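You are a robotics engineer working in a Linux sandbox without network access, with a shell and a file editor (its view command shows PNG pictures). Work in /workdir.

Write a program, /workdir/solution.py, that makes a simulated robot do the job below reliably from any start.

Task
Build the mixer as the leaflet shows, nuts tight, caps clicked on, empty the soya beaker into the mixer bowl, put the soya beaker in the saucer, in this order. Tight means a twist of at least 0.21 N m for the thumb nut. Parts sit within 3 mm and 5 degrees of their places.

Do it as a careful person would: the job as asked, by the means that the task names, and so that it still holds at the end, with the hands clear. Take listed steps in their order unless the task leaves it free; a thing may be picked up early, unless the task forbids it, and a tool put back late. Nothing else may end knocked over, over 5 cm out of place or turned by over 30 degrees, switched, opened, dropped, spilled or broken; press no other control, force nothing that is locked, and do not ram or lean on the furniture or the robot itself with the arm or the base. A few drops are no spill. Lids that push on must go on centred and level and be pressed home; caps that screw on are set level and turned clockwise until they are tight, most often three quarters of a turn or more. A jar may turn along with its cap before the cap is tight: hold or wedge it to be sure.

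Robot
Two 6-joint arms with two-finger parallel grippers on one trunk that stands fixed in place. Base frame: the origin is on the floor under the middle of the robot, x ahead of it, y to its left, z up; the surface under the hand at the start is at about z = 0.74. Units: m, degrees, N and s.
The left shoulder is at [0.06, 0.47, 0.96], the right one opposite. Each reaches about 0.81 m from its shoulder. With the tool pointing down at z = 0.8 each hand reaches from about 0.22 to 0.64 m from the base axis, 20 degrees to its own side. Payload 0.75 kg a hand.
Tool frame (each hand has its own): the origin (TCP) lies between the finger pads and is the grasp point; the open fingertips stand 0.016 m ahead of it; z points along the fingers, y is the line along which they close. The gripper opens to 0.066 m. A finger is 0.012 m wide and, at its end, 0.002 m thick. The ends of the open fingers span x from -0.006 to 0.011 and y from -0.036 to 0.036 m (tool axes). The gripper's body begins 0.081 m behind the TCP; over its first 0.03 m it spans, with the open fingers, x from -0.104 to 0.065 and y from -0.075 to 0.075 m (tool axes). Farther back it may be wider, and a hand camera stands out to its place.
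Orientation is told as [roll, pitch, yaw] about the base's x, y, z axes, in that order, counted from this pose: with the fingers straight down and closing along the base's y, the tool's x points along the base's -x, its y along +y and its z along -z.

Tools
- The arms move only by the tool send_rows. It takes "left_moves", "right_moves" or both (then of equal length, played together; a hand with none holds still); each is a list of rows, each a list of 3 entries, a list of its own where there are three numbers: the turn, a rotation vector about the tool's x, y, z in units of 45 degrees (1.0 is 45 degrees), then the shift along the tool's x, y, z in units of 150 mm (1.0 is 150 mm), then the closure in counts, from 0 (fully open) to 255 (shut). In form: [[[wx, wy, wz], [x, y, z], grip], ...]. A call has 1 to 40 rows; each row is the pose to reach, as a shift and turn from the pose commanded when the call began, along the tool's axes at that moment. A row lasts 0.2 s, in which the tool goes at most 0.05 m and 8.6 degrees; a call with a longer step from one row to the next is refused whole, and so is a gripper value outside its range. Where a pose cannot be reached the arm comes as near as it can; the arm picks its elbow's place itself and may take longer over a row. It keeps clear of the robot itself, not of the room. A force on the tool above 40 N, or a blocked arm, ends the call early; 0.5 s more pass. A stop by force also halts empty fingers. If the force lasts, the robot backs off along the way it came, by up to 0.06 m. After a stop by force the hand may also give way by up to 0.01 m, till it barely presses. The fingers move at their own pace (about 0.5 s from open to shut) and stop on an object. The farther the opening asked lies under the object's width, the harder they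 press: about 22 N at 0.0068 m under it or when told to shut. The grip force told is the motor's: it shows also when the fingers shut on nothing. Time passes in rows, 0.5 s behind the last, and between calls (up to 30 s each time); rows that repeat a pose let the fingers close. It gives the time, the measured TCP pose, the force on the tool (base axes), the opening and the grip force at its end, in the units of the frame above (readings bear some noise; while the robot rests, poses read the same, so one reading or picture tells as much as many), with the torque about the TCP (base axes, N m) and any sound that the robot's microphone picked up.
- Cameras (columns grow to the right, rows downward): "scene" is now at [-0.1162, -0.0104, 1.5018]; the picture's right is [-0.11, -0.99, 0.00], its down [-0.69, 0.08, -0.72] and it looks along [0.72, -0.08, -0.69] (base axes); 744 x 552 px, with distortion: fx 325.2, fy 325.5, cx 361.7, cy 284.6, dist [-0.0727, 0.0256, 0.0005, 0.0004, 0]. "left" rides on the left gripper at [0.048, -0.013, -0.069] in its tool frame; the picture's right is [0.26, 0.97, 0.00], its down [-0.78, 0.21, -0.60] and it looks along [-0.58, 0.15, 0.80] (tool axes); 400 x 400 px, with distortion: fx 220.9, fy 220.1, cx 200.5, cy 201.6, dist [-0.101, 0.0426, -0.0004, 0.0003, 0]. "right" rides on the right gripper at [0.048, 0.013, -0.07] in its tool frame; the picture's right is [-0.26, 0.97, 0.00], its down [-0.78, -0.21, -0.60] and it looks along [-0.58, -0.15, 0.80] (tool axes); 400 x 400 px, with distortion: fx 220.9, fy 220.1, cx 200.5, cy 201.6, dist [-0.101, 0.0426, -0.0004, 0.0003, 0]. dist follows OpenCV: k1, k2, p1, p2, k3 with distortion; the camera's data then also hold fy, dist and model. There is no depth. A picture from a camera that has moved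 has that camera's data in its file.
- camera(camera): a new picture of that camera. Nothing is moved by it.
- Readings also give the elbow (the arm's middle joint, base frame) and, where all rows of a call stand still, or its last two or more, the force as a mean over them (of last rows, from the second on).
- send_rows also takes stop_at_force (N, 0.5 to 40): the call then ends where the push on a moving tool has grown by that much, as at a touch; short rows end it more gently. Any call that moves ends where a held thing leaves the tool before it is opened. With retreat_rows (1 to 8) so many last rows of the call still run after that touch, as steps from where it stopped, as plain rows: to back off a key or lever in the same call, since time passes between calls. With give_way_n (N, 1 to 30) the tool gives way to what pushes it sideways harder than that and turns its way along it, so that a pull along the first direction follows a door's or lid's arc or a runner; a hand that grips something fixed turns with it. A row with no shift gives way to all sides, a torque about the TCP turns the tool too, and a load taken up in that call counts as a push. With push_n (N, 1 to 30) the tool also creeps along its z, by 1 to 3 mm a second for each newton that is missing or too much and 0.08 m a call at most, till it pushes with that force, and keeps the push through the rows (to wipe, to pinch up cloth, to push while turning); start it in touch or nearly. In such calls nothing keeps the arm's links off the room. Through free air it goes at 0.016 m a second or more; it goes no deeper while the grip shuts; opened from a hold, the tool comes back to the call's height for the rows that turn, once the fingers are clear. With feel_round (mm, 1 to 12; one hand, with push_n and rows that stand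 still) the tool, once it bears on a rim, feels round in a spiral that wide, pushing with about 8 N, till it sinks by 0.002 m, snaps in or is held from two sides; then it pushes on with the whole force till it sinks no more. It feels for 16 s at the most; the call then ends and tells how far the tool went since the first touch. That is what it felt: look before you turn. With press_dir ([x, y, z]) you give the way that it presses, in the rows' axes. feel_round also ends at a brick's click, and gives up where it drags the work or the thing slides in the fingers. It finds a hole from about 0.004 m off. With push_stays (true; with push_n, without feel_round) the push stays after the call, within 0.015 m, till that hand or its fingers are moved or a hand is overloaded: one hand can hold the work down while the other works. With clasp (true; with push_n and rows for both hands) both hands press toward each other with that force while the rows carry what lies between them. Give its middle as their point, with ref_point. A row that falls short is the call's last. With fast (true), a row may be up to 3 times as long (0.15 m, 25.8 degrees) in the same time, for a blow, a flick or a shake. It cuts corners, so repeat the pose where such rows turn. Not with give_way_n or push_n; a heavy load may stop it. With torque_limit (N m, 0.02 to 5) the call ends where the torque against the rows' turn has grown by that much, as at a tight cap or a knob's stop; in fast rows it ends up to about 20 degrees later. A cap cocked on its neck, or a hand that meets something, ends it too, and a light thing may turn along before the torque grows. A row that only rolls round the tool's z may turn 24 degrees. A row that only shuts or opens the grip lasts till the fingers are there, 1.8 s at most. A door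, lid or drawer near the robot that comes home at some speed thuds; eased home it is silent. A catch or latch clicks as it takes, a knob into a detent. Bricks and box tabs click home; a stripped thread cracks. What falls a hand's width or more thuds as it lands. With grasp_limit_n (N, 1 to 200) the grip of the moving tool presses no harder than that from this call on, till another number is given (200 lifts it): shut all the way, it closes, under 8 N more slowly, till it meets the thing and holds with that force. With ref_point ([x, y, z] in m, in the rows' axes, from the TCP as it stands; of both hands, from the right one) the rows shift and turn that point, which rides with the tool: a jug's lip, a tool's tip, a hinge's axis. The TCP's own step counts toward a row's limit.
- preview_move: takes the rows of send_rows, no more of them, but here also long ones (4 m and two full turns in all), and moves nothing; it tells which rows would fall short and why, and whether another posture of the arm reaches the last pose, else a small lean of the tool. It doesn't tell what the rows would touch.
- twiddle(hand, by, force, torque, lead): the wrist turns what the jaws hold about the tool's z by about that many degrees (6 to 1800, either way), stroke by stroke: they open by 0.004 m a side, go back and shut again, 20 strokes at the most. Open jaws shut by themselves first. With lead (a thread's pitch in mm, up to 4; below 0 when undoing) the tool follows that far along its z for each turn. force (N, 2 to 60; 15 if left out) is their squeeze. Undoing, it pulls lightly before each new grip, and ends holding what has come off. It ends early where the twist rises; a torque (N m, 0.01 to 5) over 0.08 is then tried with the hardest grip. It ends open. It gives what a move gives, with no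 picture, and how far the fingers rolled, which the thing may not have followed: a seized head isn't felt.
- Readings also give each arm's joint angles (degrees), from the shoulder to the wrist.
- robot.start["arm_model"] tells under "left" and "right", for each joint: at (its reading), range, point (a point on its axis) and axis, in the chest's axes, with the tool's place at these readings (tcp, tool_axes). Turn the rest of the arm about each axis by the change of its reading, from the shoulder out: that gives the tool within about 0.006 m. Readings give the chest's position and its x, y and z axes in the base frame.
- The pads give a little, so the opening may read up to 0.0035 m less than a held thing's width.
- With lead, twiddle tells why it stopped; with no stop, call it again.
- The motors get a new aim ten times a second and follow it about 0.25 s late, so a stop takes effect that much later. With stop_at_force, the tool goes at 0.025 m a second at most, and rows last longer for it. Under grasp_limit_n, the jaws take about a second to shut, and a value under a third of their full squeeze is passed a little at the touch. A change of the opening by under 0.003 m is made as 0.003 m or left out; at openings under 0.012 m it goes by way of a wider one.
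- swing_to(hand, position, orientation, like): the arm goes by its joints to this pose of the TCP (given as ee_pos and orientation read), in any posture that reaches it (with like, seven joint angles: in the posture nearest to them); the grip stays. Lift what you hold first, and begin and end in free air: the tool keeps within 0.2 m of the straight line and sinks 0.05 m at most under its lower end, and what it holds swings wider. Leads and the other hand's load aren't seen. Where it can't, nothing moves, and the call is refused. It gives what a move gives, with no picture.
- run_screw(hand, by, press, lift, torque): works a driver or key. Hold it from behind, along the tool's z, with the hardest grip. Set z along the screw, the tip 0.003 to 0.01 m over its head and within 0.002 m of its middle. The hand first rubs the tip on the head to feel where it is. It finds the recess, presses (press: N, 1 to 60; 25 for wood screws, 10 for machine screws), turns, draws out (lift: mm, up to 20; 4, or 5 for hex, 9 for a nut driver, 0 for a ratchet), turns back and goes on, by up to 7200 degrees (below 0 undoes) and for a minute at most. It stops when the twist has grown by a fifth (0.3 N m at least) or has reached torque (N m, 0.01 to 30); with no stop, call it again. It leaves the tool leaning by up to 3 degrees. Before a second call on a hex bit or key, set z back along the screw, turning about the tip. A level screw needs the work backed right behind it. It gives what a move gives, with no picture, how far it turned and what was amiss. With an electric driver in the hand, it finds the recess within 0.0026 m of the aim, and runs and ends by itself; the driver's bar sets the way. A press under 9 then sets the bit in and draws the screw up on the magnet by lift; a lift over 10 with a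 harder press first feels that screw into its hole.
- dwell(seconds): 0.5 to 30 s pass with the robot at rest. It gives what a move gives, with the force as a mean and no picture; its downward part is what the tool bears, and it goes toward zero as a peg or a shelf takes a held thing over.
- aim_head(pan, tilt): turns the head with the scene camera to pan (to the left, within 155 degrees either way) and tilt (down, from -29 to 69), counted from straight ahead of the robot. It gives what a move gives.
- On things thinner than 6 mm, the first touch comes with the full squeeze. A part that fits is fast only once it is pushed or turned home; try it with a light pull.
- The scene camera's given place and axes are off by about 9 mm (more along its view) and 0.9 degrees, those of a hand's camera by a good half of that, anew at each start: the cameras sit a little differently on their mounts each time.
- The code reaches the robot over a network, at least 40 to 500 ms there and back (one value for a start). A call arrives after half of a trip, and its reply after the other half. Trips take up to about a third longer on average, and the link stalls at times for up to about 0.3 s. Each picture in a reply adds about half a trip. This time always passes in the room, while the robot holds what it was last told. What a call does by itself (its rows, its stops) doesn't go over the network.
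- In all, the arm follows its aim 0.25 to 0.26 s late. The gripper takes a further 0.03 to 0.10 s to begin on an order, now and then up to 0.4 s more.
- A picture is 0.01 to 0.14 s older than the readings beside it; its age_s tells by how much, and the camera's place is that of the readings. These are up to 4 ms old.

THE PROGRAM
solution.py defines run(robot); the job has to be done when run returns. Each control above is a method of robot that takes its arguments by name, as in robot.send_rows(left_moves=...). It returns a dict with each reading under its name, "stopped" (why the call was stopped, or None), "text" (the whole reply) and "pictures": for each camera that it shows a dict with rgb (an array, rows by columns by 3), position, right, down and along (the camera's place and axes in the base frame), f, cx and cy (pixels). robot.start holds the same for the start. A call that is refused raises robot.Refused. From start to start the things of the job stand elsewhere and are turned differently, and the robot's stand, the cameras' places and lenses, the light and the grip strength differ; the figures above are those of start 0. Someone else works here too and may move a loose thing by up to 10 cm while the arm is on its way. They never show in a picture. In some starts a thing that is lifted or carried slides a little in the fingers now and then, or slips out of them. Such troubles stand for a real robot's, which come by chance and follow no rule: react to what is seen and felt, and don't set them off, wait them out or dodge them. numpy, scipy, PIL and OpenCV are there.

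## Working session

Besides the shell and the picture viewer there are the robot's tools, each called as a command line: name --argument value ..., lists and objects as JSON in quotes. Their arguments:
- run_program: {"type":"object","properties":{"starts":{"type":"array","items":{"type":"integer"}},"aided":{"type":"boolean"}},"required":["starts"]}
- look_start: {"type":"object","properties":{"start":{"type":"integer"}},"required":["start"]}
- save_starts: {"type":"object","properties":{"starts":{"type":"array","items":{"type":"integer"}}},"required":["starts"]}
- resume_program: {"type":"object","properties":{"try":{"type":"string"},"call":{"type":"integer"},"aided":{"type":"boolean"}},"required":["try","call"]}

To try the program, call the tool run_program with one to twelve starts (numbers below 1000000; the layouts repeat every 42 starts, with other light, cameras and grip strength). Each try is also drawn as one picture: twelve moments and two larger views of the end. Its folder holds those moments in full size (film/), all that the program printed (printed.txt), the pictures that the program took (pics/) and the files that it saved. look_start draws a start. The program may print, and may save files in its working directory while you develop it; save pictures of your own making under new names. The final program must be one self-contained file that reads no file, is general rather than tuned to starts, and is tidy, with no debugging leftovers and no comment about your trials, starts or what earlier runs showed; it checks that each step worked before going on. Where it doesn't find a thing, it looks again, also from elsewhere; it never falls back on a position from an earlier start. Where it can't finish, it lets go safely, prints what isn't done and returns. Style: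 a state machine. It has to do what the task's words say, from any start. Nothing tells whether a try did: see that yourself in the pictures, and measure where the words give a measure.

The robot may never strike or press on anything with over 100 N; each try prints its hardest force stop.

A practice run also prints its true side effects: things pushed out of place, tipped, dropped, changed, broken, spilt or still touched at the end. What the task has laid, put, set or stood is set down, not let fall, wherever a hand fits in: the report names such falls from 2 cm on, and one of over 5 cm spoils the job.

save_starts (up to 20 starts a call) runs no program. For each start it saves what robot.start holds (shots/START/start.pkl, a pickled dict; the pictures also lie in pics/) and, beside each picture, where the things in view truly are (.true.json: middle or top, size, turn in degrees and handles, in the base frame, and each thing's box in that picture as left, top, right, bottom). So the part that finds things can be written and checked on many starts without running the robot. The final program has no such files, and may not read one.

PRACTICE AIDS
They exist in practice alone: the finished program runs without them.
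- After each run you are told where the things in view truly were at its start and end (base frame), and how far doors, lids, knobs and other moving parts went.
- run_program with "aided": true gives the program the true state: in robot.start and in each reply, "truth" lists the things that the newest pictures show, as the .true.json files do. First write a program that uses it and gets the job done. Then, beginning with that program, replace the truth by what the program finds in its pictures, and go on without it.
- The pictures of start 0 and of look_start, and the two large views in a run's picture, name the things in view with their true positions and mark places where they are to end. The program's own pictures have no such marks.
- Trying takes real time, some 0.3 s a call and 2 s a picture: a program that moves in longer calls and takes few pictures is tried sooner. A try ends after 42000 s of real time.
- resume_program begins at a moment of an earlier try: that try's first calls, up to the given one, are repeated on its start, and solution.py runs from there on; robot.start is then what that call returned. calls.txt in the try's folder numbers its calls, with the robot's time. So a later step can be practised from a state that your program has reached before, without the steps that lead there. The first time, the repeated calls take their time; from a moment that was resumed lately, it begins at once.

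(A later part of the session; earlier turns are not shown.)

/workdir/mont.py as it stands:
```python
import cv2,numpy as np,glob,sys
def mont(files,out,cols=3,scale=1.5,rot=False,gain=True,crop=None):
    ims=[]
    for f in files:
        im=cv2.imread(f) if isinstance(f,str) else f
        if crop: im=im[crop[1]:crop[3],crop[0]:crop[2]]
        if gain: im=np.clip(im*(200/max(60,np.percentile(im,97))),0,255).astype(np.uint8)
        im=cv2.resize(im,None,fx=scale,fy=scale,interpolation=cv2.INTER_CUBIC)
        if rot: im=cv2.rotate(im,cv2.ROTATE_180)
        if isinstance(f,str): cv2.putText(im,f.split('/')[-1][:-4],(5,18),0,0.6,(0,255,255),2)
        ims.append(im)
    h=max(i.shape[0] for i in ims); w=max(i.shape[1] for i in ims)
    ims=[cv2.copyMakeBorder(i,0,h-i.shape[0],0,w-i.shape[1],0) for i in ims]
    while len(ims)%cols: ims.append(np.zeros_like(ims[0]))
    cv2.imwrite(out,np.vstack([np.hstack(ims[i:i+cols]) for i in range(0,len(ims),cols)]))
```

run_program --starts '[298,299,310,313,315,335]' --aided false

```text
start 298: the program ran to its end; ended at 2444 s after 1055 calls; force stops 0; side effects: none; picture: runs/088_start298/film.png
truly, at the start (base frame, m): mixer stand middle [0.462, -0.037, 0.808], turned -177.0 degrees; mixer bowl middle [0.538, 0.262, 0.776], turned -153.0 degrees; mixer paddle middle [0.55, -0.383, 0.807], turned -134.0 degrees; mixer bridge middle [0.249, -0.06, 0.745], turned -93.0 degrees; long sleeve middle [0.307, -0.312, 0.795], turned -78.0 degrees; long sleeve middle [0.32, -0.371, 0.795], turned -78.0 degrees; shaft bush middle [0.368, -0.602, 0.75], turned 89.0 degrees; mixer crank middle [0.539, -0.554, 0.757], turned 1.0 degrees; thumb nut middle [0.344, -0.174, 0.747], turned 125.0 degrees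; thumb nut middle [0.44, -0.236, 0.747], turned 28.0 degrees; shaft cap middle [0.398, -0.438, 0.748], turned 29.0 degrees; crank cap middle [0.313, -0.412, 0.759], turned 52.0 degrees; soya beaker middle [0.339, 0.101, 0.783], turned 14.0 degrees; saucer top [0.298, 0.249, 0.744], turned -78.0 degrees; saucer middle [0.298, 0.249, 0.746], turned -78.0 degrees; peg board middle [0.296, -0.391, 0.753], turned -78.0 degrees
truly, at the end (base frame, m): mixer stand middle [0.418, -0.127, 0.808], turned 141.0 degrees; mixer bowl middle [0.417, -0.127, 0.79], turned 124.0 degrees; mixer paddle middle [0.417, -0.127, 0.825], turned -126.0 degrees; mixer bridge middle [0.419, -0.127, 0.854], turned -39.0 degrees; long sleeve middle [0.321, -0.048, 0.801], turned -62.0 degrees; long sleeve middle [0.515, -0.205, 0.801], turned -91.0 degrees; mixer crank middle [0.389, -0.107, 0.885], turned 144.0 degrees; thumb nut middle [0.516, -0.205, 0.866], turned 89.0 degrees; thumb nut middle [0.321, -0.048, 0.866], turned 44.0 degrees; shaft cap middle [0.417, -0.127, 0.889], turned 161.0 degrees; crank cap middle [0.36, -0.086, 0.898], turned -20.0 degrees; soya beaker middle [0.298, 0.245, 0.787], turned 32.0 degrees; saucer top [0.298, 0.249, 0.744], turned -78.0 degrees; peg board middle [0.294, -0.392, 0.753], turned -77.0 degrees; saucer middle [0.298, 0.249, 0.746], turned -78.0 degrees
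The job is done.

start 299: the program ran to its end; ended at 2020 s after 962 calls; force stops 0; side effects: none; picture: runs/088_start299/film.png
truly, at the start (base frame, m): mixer stand middle [0.551, -0.082, 0.808], turned 61.0 degrees; mixer bowl middle [0.569, 0.251, 0.776], turned 69.0 degrees; mixer paddle middle [0.629, -0.384, 0.807], turned 108.0 degrees; mixer bridge middle [0.304, -0.089, 0.745], turned -97.0 degrees; long sleeve middle [0.38, -0.353, 0.795], turned -96.0 degrees; long sleeve middle [0.374, -0.413, 0.795], turned -96.0 degrees; shaft bush middle [0.616, -0.52, 0.75], turned -2.0 degrees; mixer crank middle [0.534, -0.589, 0.757], turned -146.0 degrees; thumb nut middle [0.338, -0.279, 0.747], turned 165.0 degrees; thumb nut middle [0.275, -0.084, 0.751], turned 136.0 degrees; shaft cap middle [0.506, -0.37, 0.748], turned -15.0 degrees; crank cap middle [0.426, -0.618, 0.751], turned 59.0 degrees; soya beaker middle [0.393, 0.161, 0.783], turned 169.0 degrees; saucer top [0.335, 0.28, 0.744], turned -100.0 degrees; saucer middle [0.335, 0.28, 0.746], turned -100.0 degrees; peg board middle [0.345, -0.425, 0.753], turned -96.0 degrees
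truly, at the end (base frame, m): mixer stand middle [0.39, -0.143, 0.808], turned 123.0 degrees; mixer bowl middle [0.389, -0.144, 0.79], turned 11.0 degrees; mixer paddle middle [0.389, -0.144, 0.825], turned 119.0 degrees; mixer bridge middle [0.39, -0.144, 0.854], turned -57.0 degrees; long sleeve middle [0.458, -0.248, 0.801], turned -94.0 degrees; long sleeve middle [0.322, -0.038, 0.801], turned -48.0 degrees; shaft bush middle [0.389, -0.144, 0.859], turned 41.0 degrees; mixer crank middle [0.406, -0.174, 0.885], turned -63.0 degrees; thumb nut middle [0.322, -0.039, 0.866], turned -161.0 degrees; thumb nut middle [0.458, -0.248, 0.866], turned 86.0 degrees; shaft cap middle [0.39, -0.144, 0.89], turned 14.0 degrees; crank cap middle [0.422, -0.206, 0.898], turned 104.0 degrees; soya beaker middle [0.337, 0.28, 0.787], turned 174.0 degrees; saucer top [0.335, 0.28, 0.744], turned -100.0 degrees; peg board middle [0.343, -0.426, 0.753], turned -95.0 degrees; saucer middle [0.335, 0.28, 0.746], turned -100.0 degrees
Setback: the bowl is not where it was seen
The job is done.

start 310: the program ran to its end; ended at 4286 s after 1877 calls; force stops 3, the hardest at 52 N; side effects: none; picture: runs/088_start310/film.png
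truly, at the start (base frame, m): mixer stand middle [0.501, -0.026, 0.808], turned -85.0 degrees; mixer bowl middle [0.586, 0.319, 0.776], turned -98.0 degrees; mixer paddle middle [0.658, -0.299, 0.807], turned 58.0 degrees; mixer bridge middle [0.348, -0.049, 0.745], turned -91.0 degrees; long sleeve middle [0.41, -0.295, 0.795], turned -84.0 degrees; long sleeve middle [0.415, -0.355, 0.795], turned -84.0 degrees; shaft bush middle [0.427, -0.22, 0.75], turned -145.0 degrees; mixer crank middle [0.67, -0.061, 0.757], turned 82.0 degrees; thumb nut middle [0.502, -0.496, 0.747], turned 38.0 degrees; thumb nut middle [0.323, -0.131, 0.749], turned 90.0 degrees; shaft cap middle [0.534, -0.23, 0.748], turned 78.0 degrees; crank cap middle [0.436, -0.55, 0.751], turned -149.0 degrees; soya beaker middle [0.356, 0.167, 0.783], turned -118.0 degrees; saucer top [0.368, 0.333, 0.744], turned -81.0 degrees; saucer middle [0.368, 0.333, 0.746], turned -81.0 degrees
truly, at the end (base frame, m): mixer stand middle [0.45, -0.14, 0.808], turned -51.0 degrees; mixer bowl middle [0.452, -0.139, 0.79], turned -91.0 degrees; mixer paddle middle [0.452, -0.139, 0.825], turned 45.0 degrees; mixer bridge middle [0.451, -0.14, 0.854], turned -51.0 degrees; long sleeve middle [0.529, -0.237, 0.801], turned -85.0 degrees; long sleeve middle [0.372, -0.043, 0.801], turned -46.0 degrees; mixer crank middle [0.428, -0.115, 0.885], turned 135.0 degrees; thumb nut middle [0.372, -0.043, 0.866], turned 75.0 degrees; thumb nut middle [0.529, -0.237, 0.866], turned 30.0 degrees; shaft cap middle [0.451, -0.14, 0.89], turned 96.0 degrees; crank cap middle [0.402, -0.09, 0.898], turned -61.0 degrees; soya beaker middle [0.372, 0.336, 0.787], turned -98.0 degrees; saucer top [0.368, 0.333, 0.744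], turned -81.0 degrees; peg board middle [0.387, -0.373, 0.753], turned -84.0 degrees; saucer middle [0.368, 0.333, 0.746], turned -81.0 degrees
Setback: the bush is not where it was seen
Setback: the left arm was stopped: left hand out of reach, approached as far as the arm can
Setback: the left arm was stopped: stopped in row 6 (left hand): the force on the tool passed its limit at 52 N (the readings are from after the stop); the commanded pose is now the measured one
Setback: no clear way for the left hand
Setback: no clear way for the left hand
Setback: no clear way for the left hand
Setback: no clear way for the left hand
Setback: the paddle slipped out of the fingers
The job is done.

start 313: the program ran to its end; ended at 2190 s after 1021 calls; force stops 1, the hardest at 40 N; side effects: none; picture: runs/088_start313/film.png
truly, at the start (base frame, m): mixer stand middle [0.474, -0.086, 0.808], turned 172.0 degrees; mixer bowl middle [0.485, 0.165, 0.776], turned 48.0 degrees; mixer paddle middle [0.595, -0.303, 0.807], turned -90.0 degrees; mixer bridge middle [0.257, -0.054, 0.745], turned -79.0 degrees; long sleeve middle [0.318, -0.278, 0.795], turned -73.0 degrees; long sleeve middle [0.336, -0.335, 0.795], turned -73.0 degrees; shaft bush middle [0.435, -0.494, 0.75], turned -52.0 degrees; mixer crank middle [0.507, -0.449, 0.757], turned -108.0 degrees; thumb nut middle [0.272, -0.386, 0.755], turned 103.0 degrees; thumb nut middle [0.467, -0.238, 0.747], turned 83.0 degrees; shaft cap middle [0.452, -0.417, 0.748], turned -88.0 degrees; crank cap middle [0.352, -0.244, 0.755], turned -32.0 degrees; soya beaker middle [0.294, 0.141, 0.783], turned -90.0 degrees; saucer top [0.315, 0.362, 0.744], turned -74.0 degrees; peg board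 middle [0.313, -0.358, 0.753], turned -73.0 degrees; saucer middle [0.315, 0.362, 0.746], turned -74.0 degrees
truly, at the end (base frame, m): mixer stand middle [0.431, -0.127, 0.808], turned 131.0 degrees; mixer bowl middle [0.431, -0.125, 0.79], turned -46.0 degrees; mixer paddle middle [0.43, -0.127, 0.825], turned -52.0 degrees; mixer bridge middle [0.431, -0.127, 0.854], turned 131.0 degrees; long sleeve middle [0.512, -0.222, 0.801], turned -77.0 degrees; long sleeve middle [0.35, -0.032, 0.801], turned -50.0 degrees; shaft bush middle [0.43, -0.128, 0.859], turned -18.0 degrees; mixer crank middle [0.451, -0.155, 0.885], turned -52.0 degrees; thumb nut middle [0.35, -0.032, 0.866], turned -167.0 degrees; thumb nut middle [0.513, -0.221, 0.866], turned 15.0 degrees; shaft cap middle [0.43, -0.129, 0.89], turned -50.0 degrees; crank cap middle [0.473, -0.184, 0.898], turned 150.0 degrees; soya beaker middle [0.318, 0.362, 0.787], turned -57.0 degrees; saucer top [0.315, 0.362, 0.744], turned -74.0 degrees; peg board middle [0.313, -0.358, 0.753], turned -73.0 degrees; saucer middle [0.315, 0.362, 0.746], turned -74.0 degrees
Setback: the shaft cap did not click
The job is done.

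start 315: the program ran to its end; ended at 2165 s after 978 calls; force stops 0; side effects: none; picture: runs/088_start315/film.png
truly, at the start (base frame, m): mixer stand middle [0.571, -0.005, 0.808], turned 93.0 degrees; mixer bowl middle [0.584, 0.357, 0.776], turned -177.0 degrees; mixer paddle middle [0.573, -0.337, 0.807], turned 150.0 degrees; mixer bridge middle [0.348, -0.078, 0.745], turned -90.0 degrees; long sleeve middle [0.415, -0.286, 0.795], turned -90.0 degrees; long sleeve middle [0.414, -0.346, 0.795], turned -90.0 degrees; shaft bush middle [0.413, -0.075, 0.75], turned 68.0 degrees; mixer crank middle [0.545, -0.521, 0.757], turned -157.0 degrees; thumb nut middle [0.473, -0.21, 0.747], turned -83.0 degrees; thumb nut middle [0.394, -0.391, 0.755], turned 70.0 degrees; shaft cap middle [0.415, -0.57, 0.748], turned -33.0 degrees; crank cap middle [0.364, -0.527, 0.751], turned 107.0 degrees; soya beaker middle [0.418, 0.177, 0.783], turned -99.0 degrees; saucer top [0.424, 0.317, 0.744], turned 176.0 degrees; saucer middle [0.424, 0.317, 0.746], turned 176.0 degrees
truly, at the end (base frame, m): mixer stand middle [0.446, -0.135, 0.808], turned 132.0 degrees; mixer bowl middle [0.446, -0.136, 0.79], turned 60.0 degrees; mixer paddle middle [0.445, -0.136, 0.825], turned -137.0 degrees; mixer bridge middle [0.446, -0.135, 0.854], turned -48.0 degrees; long sleeve middle [0.529, -0.228, 0.801], turned -94.0 degrees; long sleeve middle [0.362, -0.042, 0.801], turned -39.0 degrees; shaft bush middle [0.446, -0.136, 0.859], turned 79.0 degrees; mixer crank middle [0.546, -0.509, 0.751], turned -144.0 degrees; thumb nut middle [0.53, -0.227, 0.866], turned -74.0 degrees; thumb nut middle [0.363, -0.042, 0.866], turned 85.0 degrees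; shaft cap middle [0.415, -0.57, 0.748], turned -33.0 degrees; crank cap middle [0.364, -0.527, 0.751], turned 107.0 degrees; soya beaker middle [0.418, 0.177, 0.783], turned -99.0 degrees; saucer top [0.424, 0.317, 0.744], turned 176.0 degrees; peg board middle [0.385, -0.362, 0.753], turned -90.0 degrees; saucer middle [0.424, 0.317, 0.746], turned 176.0 degrees
Setback: the nut slipped out of the fingers
Setback: the bowl is not where it was seen
Setback: no clear way for the left hand
Setback: the crank slipped out of the fingers
Not done: fit the crank, fit the crank cap, fit the shaft cap, empty the beaker, put the beaker in the saucer

start 335: the program ran to its end; ended at 2298 s after 1101 calls; force stops 0; side effects: none; picture: runs/088_start335/film.png
truly, at the start (base frame, m): mixer stand middle [0.44, -0.045, 0.808], turned -90.0 degrees; mixer bowl middle [0.495, 0.254, 0.776], turned -13.0 degrees; mixer paddle middle [0.607, -0.322, 0.807], turned -57.0 degrees; mixer bridge middle [0.259, -0.046, 0.745], turned -98.0 degrees; long sleeve middle [0.33, -0.272, 0.795], turned -95.0 degrees; long sleeve middle [0.325, -0.332, 0.795], turned -95.0 degrees; shaft bush middle [0.272, -0.28, 0.758], turned -146.0 degrees; mixer crank middle [0.429, -0.42, 0.757], turned -70.0 degrees; thumb nut middle [0.357, -0.502, 0.747], turned 115.0 degrees; thumb nut middle [0.425, -0.238, 0.747], turned 50.0 degrees; shaft cap middle [0.326, -0.094, 0.748], turned 33.0 degrees; crank cap middle [0.467, -0.292, 0.751], turned 153.0 degrees; soya beaker middle [0.575, 0.042, 0.783], turned 72.0 degrees; saucer top [0.289, 0.3, 0.744], turned -66.0 degrees; saucer middle [0.289, 0.3, 0.746], turned -66.0 degrees; peg board middle [0.296, -0.344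, 0.753], turned -95.0 degrees
truly, at the end (base frame, m): mixer stand middle [0.376, -0.086, 0.808], turned -50.0 degrees; mixer bowl middle [0.377, -0.086, 0.79], turned -38.0 degrees; mixer paddle middle [0.376, -0.087, 0.825], turned -56.0 degrees; mixer bridge middle [0.376, -0.086, 0.854], turned -50.0 degrees; long sleeve middle [0.455, -0.182, 0.801], turned -117.0 degrees; long sleeve middle [0.295, 0.009, 0.801], turned -57.0 degrees; shaft bush middle [0.376, -0.087, 0.859], turned -135.0 degrees; mixer crank middle [0.395, -0.116, 0.885], turned -56.0 degrees; thumb nut middle [0.295, 0.01, 0.866], turned -160.0 degrees; thumb nut middle [0.456, -0.182, 0.866], turned 19.0 degrees; shaft cap middle [0.376, -0.088, 0.89], turned 21.0 degrees; crank cap middle [0.415, -0.146, 0.898], turned 135.0 degrees; soya beaker middle [0.288, 0.307, 0.787], turned 23.0 degrees; saucer top [0.289, 0.3, 0.744], turned -66.0 degrees; peg board middle [0.295, -0.344, 0.753], turned -95.0 degrees; saucer middle [0.289, 0.3, 0.746], turned -66.0 degrees
Setback: the sleeve is not where it was seen
The job is done.
```

```bash
cd /workdir; ls runs/088_start315 runs/088_start315/film; ls runs/088_start315/pics | sort -n | grep png | tail -42 | tr '\n' ' '; tail -5 runs/088_start315/calls.txt | cut -c1-200; grep -n "left the tool" runs/088_start315/calls.txt | cut -c1-200; grep -n "def crank_shape" -A14 src/d_parts.py
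```

```text
runs/088_start315:
calls.txt
film
film.png
pics
printed.txt
solution.py

runs/088_start315/film:
00_0s.png
01_45s.png
02_127s.png
03_193s.png
04_345s.png
05_502s.png
06_788s.png
07_1083s.png
08_1341s.png
09_1569s.png
10_1928s.png
11_2165s.png
885_right.png 915_right.png 926_right.png 941_right.png 944_right.png 946_right.png 952_right.png 960_right.png 962_right.png 964_right.png 966_right.png 968_right.png 970_right.png 973_right.png 975_right.png 977_right.png 981_left.png 984_left.png 986_left.png 988_left.png 992_right.png 994_right.png 996_right.png 998_right.png 1000_right.png 1002_right.png 1005_right.png 1007_right.png 1010_left.png 1012_left.png 1014_left.png 1016_left.png 1018_left.png 1020_left.png 1022_left.png 1024_left.png 1027_right.png 1029_right.png 1031_right.png 1033_right.png 1035_right.png 1037_right.png 974 2130.3 s send_rows
975 2130.4 s camera
976 2135.1 s send_rows
977 2135.2 s camera
978 2164.9 s send_rows
85:def crank_shape():
86-    shape = Shape(0.8).box((-12, 12), (-12, 12), (0, 12), "steel", creases=True, bevel=0.3)
87-    shape.box((11, 79), (-7.8, 7.8), (0, 11.7), "steel", creases=True, bevel=1.0)
88-    shape.disc(3.7, 11.5, 34, "steel", chamfer=(1, 2.5), x=CRANK_PIN_X)
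89-    return shape.square_hole(4.5, 12, "steel").finish()
90-
91-
92-def cap_shape(radius, height, material):
93-    return Shape(0.6).disc(radius, 0, height, material, chamfer=(2, 2)).hole(3.4, 0, material, -1).finish()
94-
95-
96-def beaker_shape():
97-    return Shape(1.0).turned([(0, 0), (23.7, 0), (27.9, 85), (0, 85)], "orange", creases=(2,), hollow=True).finish()
98-
99-
```

View /workdir/runs/088_start315/film.png

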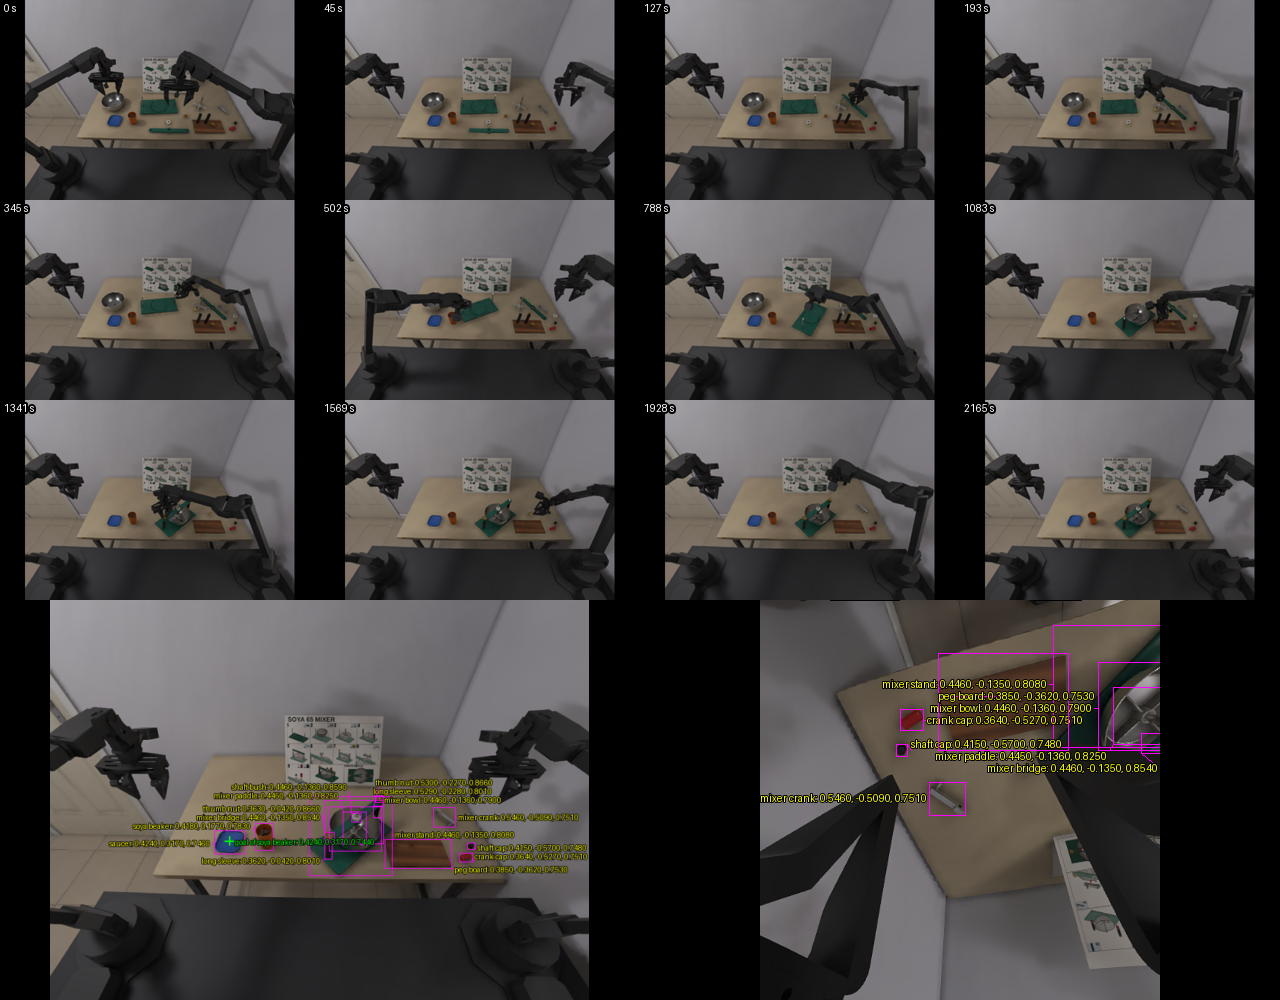

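```bash
cd /workdir && cat m.py; sed -n 895,925p runs/088_start315/calls.txt | tr '\n' ';'; P=runs/088_start315/pics; python m.py 3 1 $P/946_right.png $P/952_right.png $P/960_right.png $P/962_right.png $P/964_right.png $P/968_right.png
```

```text
import sys,glob
from mont import mont
fs=[f for a in sys.argv[3:] for f in (sorted(glob.glob(a.split('@')[0]))[slice(*[int(x) if x else None for x in a.split('@')[1].split(':')])] if '@' in a else sorted(glob.glob(a)))]
mont(fs,'v/a.png',cols=int(sys.argv[1]),scale=float(sys.argv[2])); print([f.split('/')[-1] for f in fs])
895 1887.2 s send_rows;896 1888.0 s send_rows;897 1889.2 s send_rows;898 1891.5 s send_rows;899 1892.3 s swing_to;900 1896.5 s send_rows;901 1897.7 s send_rows;902 1897.8 s camera;903 1900.7 s send_rows;904 1900.8 s camera;905 1904.7 s send_rows;906 1904.8 s camera;907 1917.7 s send_rows;908 1917.8 s camera;909 1922.8 s send_rows;910 1922.9 s camera;911 1927.8 s send_rows;912 1928.0 s camera;913 1931.8 s send_rows;914 1932.0 s camera;915 1936.4 s send_rows;916 1936.5 s camera;917 1941.6 s send_rows;918 1941.7 s camera;919 1948.8 s send_rows;920 1952.9 s send_rows;921 1953.9 s send_rows;922 1954.0 s camera;923 1962.8 s send_rows;924 1964.4 s send_rows;925 1964.5 s camera;['946_right.png', '952_right.png', '960_right.png', '962_right.png', '964_right.png', '968_right.png']
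```

View /workdir/v/a.png

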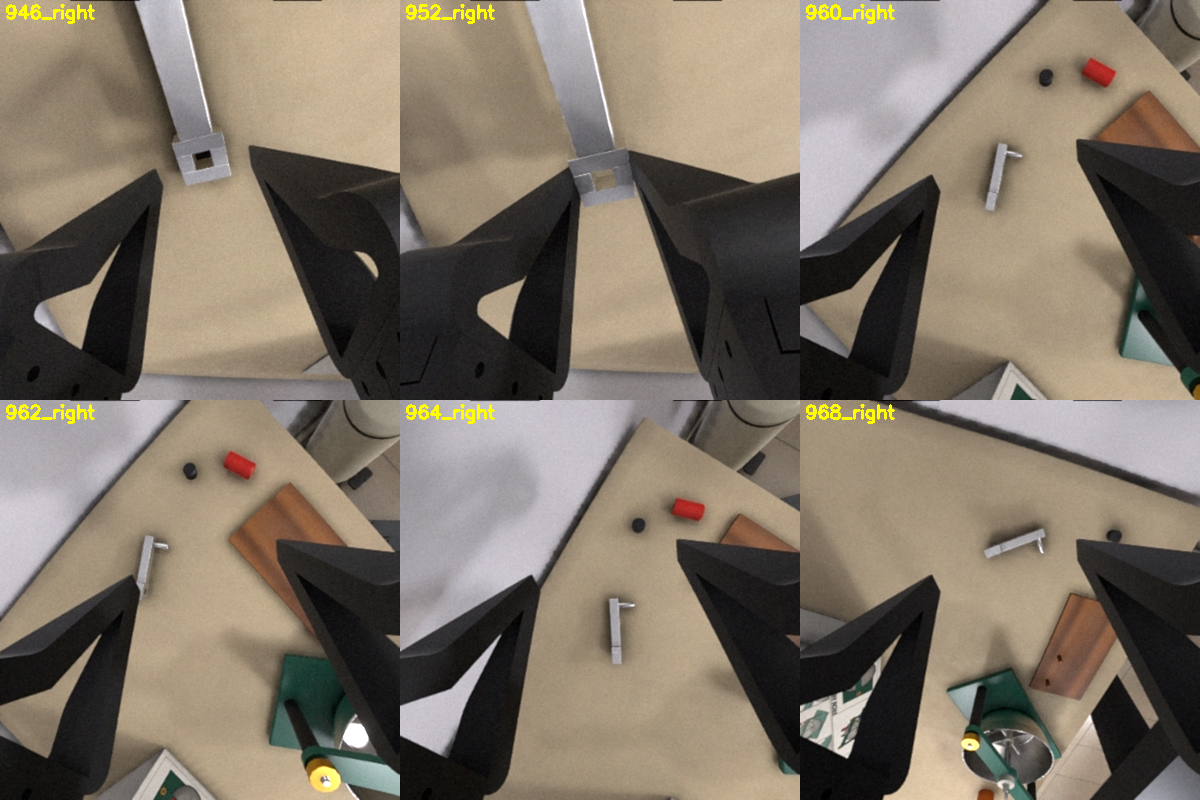

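```bash
cd /workdir && sed -n 1,84p src/d_parts.py; sed -n 118,126p src/d_parts.py; grep -n "topples\|vessel\|\.lose()\|examined" src/*.py | cut -c1-170
```

```text
# ---------------------------------------------------------------------------
# The shapes of the hand and of the things of the job (millimetres)
# ---------------------------------------------------------------------------

POST_X, POST_TOP, PLATE_TOP, CRANK_PIN_X, HUB_WALL = 125, 137, 12, 70, 11.6
QUARTERS = [rot_z(k * np.pi / 2) for k in range(4)]


def add_fingers(shape, gap_mm):
    """Both fingers in the tool frame; only the edges near the tips are exact."""
    tip = [(9.0, 0, 16), (-0.9, 0, 16), (9.0, 1.7, 16), (-0.9, 1.7, 16)]
    waist = [(16.8, 4.9, -30), (-17.2, 4.5, -30), (18.1, 22.1, -30), (-13, 22.1, -30)]
    knuckle = [(x, y, z) for x, z in ((17.5, -34), (23, -39), (25, -47), (23, -56), (16, -66), (-8, -40))
               for y in (0.1 * (16 - z), 42)]
    root = [(x, y, z) for x, z in ((16, -28), (-16.5, -28), (-28, -56), (-28, -85), (16, -85))
            for y in (0.1 * (16 - z), 21)]
    for side in (1, -1):
        for points, material in ((tip + waist, "black"), (knuckle, None), (root, None)):
            shape.hull([(x, side * (y + gap_mm / 2), z) for x, y, z in points], material)
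    return shape


def finger_shape(gap):
    return add_fingers(Shape(0.5), gap / MM).finish()


@functools.cache
def hand_shape(gap_mm):
    """The fingers, and with some margin the camera, the gripper's body and the wrist."""
    shape = add_fingers(Shape(8.0), gap_mm)
    shape.box((30, 72), (-40, 40), (-110, -60), None)
    shape.box((-108, 70), (-80, 80), (-135, -76), None)
    shape.box((-55, 55), (-55, 55), (-240, -130), None)
    return shape.finish()


def stand_shape():
    shape = Shape(1.5).box((-145, 145), (-75, 75), (2.2, 12.5), "green", bevel=2.0)
    ring = [(62.7, 11.5), (62.7, 17.5), (58, 17.5), (53.5, 12.5), (0, 12.5)]
    shape.turned(ring, "green", creases=(1, 2, 3), solid=False)
    for x in (-POST_X, POST_X):
        shape.disc(3.9, PLATE_TOP, POST_TOP, "steel", chamfer=(1, 2), x=x)
    return shape.finish()


def bowl_shape():
    wall = [(0, 0), (55.5, 0), (69, 18), (77.7, 36), (83.2, 54), (88, 72.5), (0, 72.5)]
    shape = Shape(1.5).turned(wall, "steel", creases=(5,), hollow=True).hole(86.4, 72.5, "steel")
    shape.turned([(66, 16), (58.5, 6), (0, 6)], "steel", creases=(1,), solid=False)
    return shape.turned([(3.6, 6), (3.6, 16), (2.6, 20), (0, 20)], "steel", solid=False).finish()


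def paddle_shape():
    shape = Shape(0.8).disc(11, 0, 30.5, "white", chamfer=(1, 1))
    blade = np.array([(x, y, z) for y in (-1.45, 1.45) for x, z in ((5, 1), (49, 1), (57, 23.7), (5, 23.7))])
    for R in QUARTERS:
        shape.hull(blade @ R.T, "white")
    shape.disc(6, 30, 106, "steel", chamfer=(1, 1))
    shape.box((-4.1, 4.1), (-4.1, 4.1), (105.5, 122), "steel", creases=True)
    return shape.disc(3.3, 121.5, 133, "steel", chamfer=(1, 2)).finish()


def sleeve_shape():
    return Shape(1.0).disc(9.8, 0, 95, "black").hole(4.4, 95, "black").hole(4.4, 0, "black", -1).finish()


def bridge_shape():
    shape = Shape(1.0).box((-POST_X, POST_X), (-14, 14), (0, 10), "green")
    shape.disc(20.9, 0, 10, "green").hole(10.6, 10, "green")
    for x in (-POST_X, POST_X):
        shape.disc(14, 0, 10, "green", x=x).hole(4.5, 10, "green", x=x)
    return shape.finish()


def bush_shape():
    shape = Shape(0.7).disc(9.9, 0, 10.5, "white", bevel=1.0).disc(15, 10, 20, "white", bevel=0.7, creases=(2,))
    return shape.hole(6.4, 20, "white").hole(6.4, 0, "white", -1).finish()


def nut_shape():
    shape = Shape(0.7).disc(13.7, 3.5, 14, "brass", bevel=1.0).disc(7.7, 0, 4, "brass", bevel=0.5, creases=(1,))
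    return shape.hole(4.1, 14, "brass").hole(4.1, 0, "brass", -1).finish()


# ---------------------------------------------------------------------------

# A place to pinch: the point and the closing line on the thing, the width there, how far ahead of the
# TCP the point is to lie, the leans of the tool about the closing line, and whether it will do only for
# shifting the thing about the table.
Pinch = namedtuple("Pinch", "point closing width depth leans rough", defaults=[False])
ALL_ROUND = range(0, 360, 15)
ANY_LEAN = (0, -15, 15, -30, 30, -38, 38, -45, 45, -53, 53)
ACROSS = (90, 270)
src/d_parts.py:153:    def __init__(self, shape, material, period, pinches=(), topples=False, vessel=False):
src/d_parts.py:155:        self.pinches, self.topples, self.vessel = pinches, topples, vessel
src/d_parts.py:167:                   pinches((0, 0, 70), 54.5, 4, leans=ANY_LEAN + (-61, 61, -68, 68)), vessel=True),
src/d_parts.py:173:    "bowl": Kind(bowl_shape(), "steel", 0, rim_pinches(), vessel=True),
src/g_sight.py:106:        self.known, self.examined, self.missed, self.stubborn, self.failed = False, False, 0, 0, []
src/g_sight.py:140:        self.known, self.examined, self.home = False, False, None
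src/g_sight.py:149:            lowest = apply(self.pose, self.shape.corners)[:, 2].min() if self.kind.topples else self.pose[2, 3]
src/g_sight.py:150:            self.shift(np.r_[UP * max(TABLE_Z - lowest, 0), tilt * (self.kind.topples - 1)])
src/g_sight.py:192:    miscoloured = thing.kind.topples and thing.kind.material not in PALE and fit.likeness < 0.12
src/h_x_find.py:115:    return turns + [(rot_z(yaw * DEG) @ ON_ITS_SIDE, 14) for yaw in range(0, 180, 30) if kind.topples]
src/h_x_find.py:124:    level = T[:3, 2] * ([0, 0, 1] if abs(T[2, 2]) > 0.6 else [1, 1, 0]) if thing.kind.topples else UP
src/h_x_find.py:146:    found, thing.examined = best[0] > enough - lenience, False
src/h_x_find.py:214:    thing.examined = thing.known and abs(T[:3, 2] @ start[:, 2]) > 0.7
src/i_hand.py:146:        """Ways between two tool poses on which a vessel stays level, turning either way round."""
src/i_hand.py:173:                if self.held and self.held.kind.vessel:
src/i_hand.py:208:            thing.lose()
src/j_carry.py:78:                    not thing.kind.vessel or carries_level(hand, start @ way.held, end)):
src/j_carry.py:103:    if kind.topples and upright < 0.9:
src/j_carry.py:181:    thing.known = thing.examined = False
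src/j_carry.py:215:        thing.examined = False
src/j_carry.py:234:            other.examined = False
src/j_carry.py:275:    thing.examined = thing.known and target[2, 2] > 0.99
src/z_job.py:276:                step.thing.lose()
src/z_job.py:404:        plain = not thing.kind.topples or not thing.loose or thing.name == "sleeve" and thing.pose[2, 2] > 0.9
src/z_job.py:406:            if plain or thing.examined:
src/z_job.py:481:        plan = thing.loose and not thing.kind.vessel and self.stagings[thing] < 8 and plan_drag(self.hands, thing)
src/z_job.py:506:        thing.examined = False
```

```bash
cd /workdir && sed -n 1,215p dev/dry.py | cut -c1-220
```

```text
"""dry run of the planning on true layouts: python dev/dry.py starts..."""
exec(open('/workdir/dev/lib.py').read())
import traceback
norm_=norm
def norm(v,axis=None): return norm_(v) if axis is None else np.linalg.norm(v,axis=axis)
def true_pose(t,cap_turn=-np.pi/2):
    k=KINDS[NAMES[t['name']]]; R=rot_z(t['yaw']*DEG)
    if t['tilt']>60: R=rot_z(t['yaw']*DEG+cap_turn)@rot_y(round(t['tilt']/90)*90*DEG)
    return resting_pose(k.shape,R,np.array(t['centre'][:2]),t['foot_top_z'][0])
LOG=[]; STOP='finish'; MAXFAIL=int(os.environ.get('F',3)); VERBOSE=bool(os.environ.get('V'))
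def fake_send(self,commands,**o):
    self.rows=getattr(self,'rows',0)+len(self.rows_for(commands))+3
    if 'torque_limit' in o:
        self.strokes=getattr(self,'strokes',0)+1
        if self.strokes%10>7: commands=commands[:1]
        else: o={}
    self.command=commands[-1].copy(); self.q=self.command+self.play(self.command)[0]; self.stopped=None
    self.gap=self.OPENING*(1-self.grip/255)
    if self.grip==255: self.gap=self.closing
    if 'torque_limit' in o: self.stopped='torque'
    self.twist=-.45; self.clicked=True; return {}
Arm.send=fake_send
Arm.learn_play=lambda *a:None
def fake_wake(self):
    self.q=self.inverse(self.home); self.command=self.q.copy(); self.camera=CAM[self.side]; self.closing=.026
Hand.wake=fake_wake
def fake_look(self,*w,**k):
    self.view=V0; self.seen={t:True for t in w}; self.looks=getattr(self,'looks',0)+1; return True
Hand.look=fake_look
_take=Hand.take
def take(self,thing,grasp):
    self.closing=grasp.pinch.width; _take(self,thing,grasp)
Hand.take=take
_lg=Hand.let_go
def lg(self): _lg(self); self.closing=.026
Hand.let_go=lg
_pull=pull
def pull(hand,stand,drag,grasp):
    hand.closing=.008; _pull(hand,stand,drag,grasp); hand.closing=.026; LOG.append('pull%s%d%s'%(hand.side[0],drag.turn/DEG,'c'*bool(drag.creep)))
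Arm.bear=lambda self,q,f,p:self.ramp(q-self.play(q)[0],2,2)
_dip=Arm.dip
Arm.dip=lambda self,point,depth:_dip(self,point,min(depth,.006))
def fwi(self): self.hand.move(self.goal(self.seat.entry)); return True
def wd(self): assert norm(self.place[:2])<0.02; self.hand.move(self.goal(0)); return True
Fitting.find_way_in=fwi; Fitting.work_down=wd
_flg=Fitting.let_go
def flg(F):
    assert norm(F.place)<0.02,('let go far from seat',F.place)
    return _flg(F)
Fitting.let_go=flg
def make_out(thing,views): thing.known=thing.examined=True; return True
def shows_beans(*a): return False
def measure_table(*a): pass
def find(thing,views,enough=0,most=0):
    T=TRUE.get(thing)
    if T is None: return False
    thing.reset(thing.estimator,T,variances(1,1)); thing.known=True; return True
_pick=pick_up
def pick_up(thing,plan):
    LOG.append('%s:%s%.1f'%(thing.name.replace(' ','_'),plan.hand.side[0],plan.cost)); _pick(thing,plan)
_drag=drag
def drag(thing,plan):
    LOG.append('drag_%s_%s%.0f'%(thing.name,plan.hand.side[0],1e3*norm((plan.target-thing.pose)[:2,3]))); _drag(thing,plan); TRUE[thing]=plan.target
_sd=set_down
def set_down(hand,target,*a):
    LOG[-1]+='>(%d,%d)'%tuple(target[:2,3]*1e3); t=hand.held; _sd(hand,target,*a); TRUE[t]=t.pose
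_travel=Hand.travel
def travel(self,goal):
    try: _travel(self,goal)
    except Setback:
        if os.environ.get('R'):
            ob=self.world.obstacles(); out=''
            for h in np.arange(min(self.pose[2,3],goal[2,3]),1.16,.05):
                u,d=self.way_up(ob,self.pose,h),self.way_up(ob,goal,h); a=u and d and list(self.level_ways(self.tool_at(u[-1]),self.tool_at(d[-1])) if self.held and self.held.kind.vessel else self.joint_ways(u[-1],d[-1])
                out+=' '+'u'*(not u)+'d'*(not d)+('' if not(u and d) else 'a' if not a else '%.0f'%(1e3*max(min(self.clearance(ob,self.tool_at(q)) for q in w) for w in a)))
            print('  route',self.held and self.held.name,(self.q/DEG).round(),'%.0f'%(1e3*self.clearance(ob,self.pose)),self.pose[:3,3],'->',(self.readings_for(goal)/DEG).round(),'%.0f'%(1e3*self.clearance(ob,goal)),goal
        raise
Hand.travel=travel
PX=float(os.environ.get('X',0)); RNG=np.random.default_rng([int(os.environ.get('SEED',0)),*map(ord,sys.argv[-1])])
def chance(f=1): return RNG.random()<PX*f
def scatter(thing,R,far):
    W=thing.world; rm=W.room_map(thing)
    for k in range(400):
        xy=thing.middle[:2]+RNG.uniform(-1,1,2)*(far*.7+k*.0005); T=resting_pose(thing.shape,R,xy,TABLE_Z); P=apply(T,thing.shape.cloud)[:,:2]
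        if read_map(rm,P).min()>.006 and min(norm(xy-h[:2]) for h in (np.array([.06,.47]),np.array([.06,-.47])))<.66 and xy[0]>.27: return T
    return TRUE[thing]
_lift=Hand.lift
def lift(self,h):
    _lift(self,h); t=self.held
    if t and t.name!='beaker' and chance():
        R=rot_z(RNG.uniform(0,6.3))@(rot_y(RNG.choice([0,90,180] if t.name in('nut','bush','shaft cap') else [90])*DEG) if t.kind.topples else np.eye(3))
        if not t.kind.topples: R=rot_z(RNG.uniform(-.3,.3))@settled(t,t.pose)[:3,:3]
        TRUE[t]=scatter(t,R,.04); self.gap=self.closing=0; LOG.append('SLIP%d'%round(np.arccos(np.clip(R[2,2],-1,1))/DEG))
Hand.lift=lift
_reach=reach_for
def reach_for(thing,plan):
    if thing.loose and thing.name!='sleeve' and chance(.6):
        plan.hand.set_grip(plan.opening); plan.hand.travel(backed(thing.pose@plan.grasp.entry,plan.back))
        TRUE[thing]=scatter(thing,settled(thing,thing.pose)[:3,:3],.1); thing.known=False; LOG.append('MOVED'); raise Setback('moved')
    _reach(thing,plan)
def fwi(self,entry,depth=0):
    self.hand.move(self.goal(entry))
    if chance(): LOG.append('NOWAYIN'); return False
    return True
def wd(self):
    if chance(.6): LOG.append('STUCK'); self.hand.move(self.goal(min(self.seat.proud*2+8*MM,2*self.seat.entry))); return False
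    self.hand.move(self.goal(0)); return True
if PX: Fitting.find_way_in=fwi; Fitting.work_down=wd
def end_evidence(*a): return 0
V0=__import__('types').SimpleNamespace(pose=np.eye(4))
def draw(job,poses=None,title=''):
    im=np.full((300,490,3),255,np.uint8); px=lambda p:np.round(np.c_[(.50-p[:,1])*400,(.90-p[:,0])*400]).astype(np.int32)
    for h in job.hands:
        for r in(.195,.57): cv2.circle(im,tuple(px(h.shoulder[None])[0].tolist()),int(r*400),(200,200,200))
    W=job.world; cv2.rectangle(im,*map(tuple,px(W.table).tolist()),(255,200,200)); cv2.line(im,*map(tuple,px(np.array([[.178,.5],[.178,-.7]])).tolist()),(200,200,200))
    C={'green':(0,140,0),'red':(0,0,255),'brass':(0,170,220),'orange':(0,120,255),'blue':(255,0,0),'wood':(30,70,130),'steel':(130,130,130),'white':(220,0,220),'black':(0,0,0)}
    for t in W.things:
        T=poses[t] if poses else t.pose
        cv2.polylines(im,[cv2.convexHull(px(apply(T,t.shape.cloud)))],True,C[t.kind.material])
        if t.name=='stand':
            for p in px(apply(T,np.array([[.125,0,0],[-.125,0,0]]))): cv2.circle(im,tuple(p.tolist()),2,(0,0,0))
    cv2.putText(im,title,(5,18),0,.6,(0,0,0),2); return im
def setup_ck(a):
    global CAM,TRUE
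    run,n=a.split(':'); sh={**{n:k.shape for n,k in KINDS.items()},'PEG':PEG,'MIXER':MIXER,'ER':ELBOW_ROOM}
    class Rb:
        class Refused(Exception): pass
    rb=Rb()
    class U(pickle.Unpickler):
        def persistent_load(s,i): return rb if i=='robot' else None if i=='pic' else sh[i[2:]] if i[0]=='s' else globals().get(i[2:],dict)
    job=U(open(f'/tmp/dry/{n}.pkl' if run=='d' else f'/workdir/runs/{run}/ck/{int(n):04d}.pkl','rb')).load()[1]; TRUE={t:t.pose for t in job.world.things}; LOG.clear(); job.__dict__.setdefault('poured',False); job.__dict
    for h in job.hands: h.closing=.026; h.rows=0
    if run=='d': job.stagings.clear()
    for t in job.world.things: t.confine(); t.__dict__.setdefault('stubborn',0)
    return job,job.choose
def setup(s):
    global CAM,TRUE
    st=pickle.load(open(f'/workdir/shots/{s}/start.pkl','rb'))
    class Rb:
        start=st
        class Refused(Exception): pass
        def camera(s,camera): return st
    job=Job(Rb()); W=job.world; CAM={h.side:Camera(h) for h in job.hands}; TRUE={}; TILT={}; LOG.clear()
    L=layout(s)
    for t in L:
        if t['name'] in NAMES:
            c=[x for x in W.all(NAMES[t['name']]) if x not in TRUE]
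            if c: TRUE[c[0]]=true_pose(t)
            if c and 5<t['tilt']%90<85: TILT[c[0]]=t
    x,y,a=json.load(open('/workdir/dev/leaflets.json'))[str(s)]; TRUE[W['leaflet']]=pose(rot_z(a*.3),[x,y,TABLE_Z])
    for x,t in TILT.items():
        c=np.array(t['centre']); o=min((W['bridge'],W['board']),key=lambda o:norm(apply(TRUE[o],o.shape.cloud)-c,axis=1).min() if o in TRUE else 9); P=apply(TRUE[o],o.shape.cloud); d=unit((c-P[norm(P-c,axis=1).argmin()])
        if t['tilt']<60: R=rot_z(heading(d))@rot_y(t['tilt']*DEG)
        else:
            R=TRUE[x][:3,:3]; a=heading(R[:,2]); R=rot_z(a+np.pi*(R[:,2]@d<0))@rot_y(t['tilt']*DEG)
        TRUE[x]=resting_pose(x.shape,R,c[:2],TABLE_Z)
    if W['board'] not in TRUE:
        a,b=[TRUE[x][:3,3] for x in W.all('sleeve')]; TRUE[W['board']]=pose(rot_z(np.pi/2),[(a[0]+b[0])/2-.02,(a[1]+b[1])/2-.05,TABLE_Z])
    for x in W.things:
        if x not in TRUE: print('   missing',x.name); TRUE[x]=pose(p=[.55,-.55,TABLE_Z])
    W.table[0]=[min(.342 if s==32 else .29,min(apply(T,x.shape.corners)[:,0].min() for x,T in TRUE.items())-.02),min(-.64,min(T[1,3] for T in TRUE.values())-.05)]; W.wall=W.table[0,1]-.033
    J=float(os.environ.get('J',0))
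    if J:
        g=RNG.normal(0,.005*J,2)
        for x in W.things: TRUE[x]=nudged(TRUE[x],np.r_[g+RNG.normal(0,.001*J,2),0,0,0,RNG.normal(0,.01*J)])
        W.table[0]+=g+RNG.normal(0,.004*J,2); W.wall=W.table[0,1]-.033
        for h in job.hands: h.errors[:6]=RNG.normal(0,1,6)*np.radians([.7,.25,.35,2.2,1.5,2.3])*J
    return job,job.wake
def dry(s):
    job,state=setup_ck(s) if ':' in s else setup(int(s)); t0=time.process_time(); job.fail=[]
    while state and state.__name__!=STOP:
        try: state=state()
        except Setback as e:
            where='/'.join(f.name for f in traceback.extract_tb(e.__traceback__)[1:] if 'src' in f.filename); LOG.append('!'); inj=PX and any(w in str(e) for w in ('slipped','its way in','is not home')) or str(e)=='moved
            if not inj: job.fail.append(where+': '+str(e))
            if len(job.fail)>=MAXFAIL: break
            state=job.recover
        except Exception: traceback.print_exc(file=sys.stdout); break
    cv2.imwrite('/tmp/dry/%sa.png'%s,draw(job,TRUE,s)); cv2.imwrite('/tmp/dry/%sb.png'%s,draw(job,None,s+' end'))
    if job.fail:
        sh={id(k.shape):n for n,k in KINDS.items()}; sh.update({id(PEG):'PEG',id(MIXER):'MIXER',id(ELBOW_ROOM):'ER'})
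        class P(pickle.Pickler):
            def persistent_id(_,o): return 'robot' if o is job.left.robot else 'c:Setback' if o is job.left.robot.Refused else 's:'+sh[id(o)] if isinstance(o,Shape) else 'c:'+o.__name__ if isinstance(o,type) and globals(
        P(open('/tmp/dry/%s.pkl'%s,'wb')).dump((0,job))
    if VERBOSE: print('   ',' '.join(LOG))
    print(s,'OK' if not job.left_to_do() else 'FAIL%d'%len(job.left_to_do()),'t%.0f'%(time.process_time()-t0),'mem',__import__('resource').getrusage(0).ru_maxrss//1000,'rows',sum(h.rows for h in job.hands),np.round(place
    return job
if __name__=='__main__':
    for s in sys.argv[1:]: job=dry(s)
```

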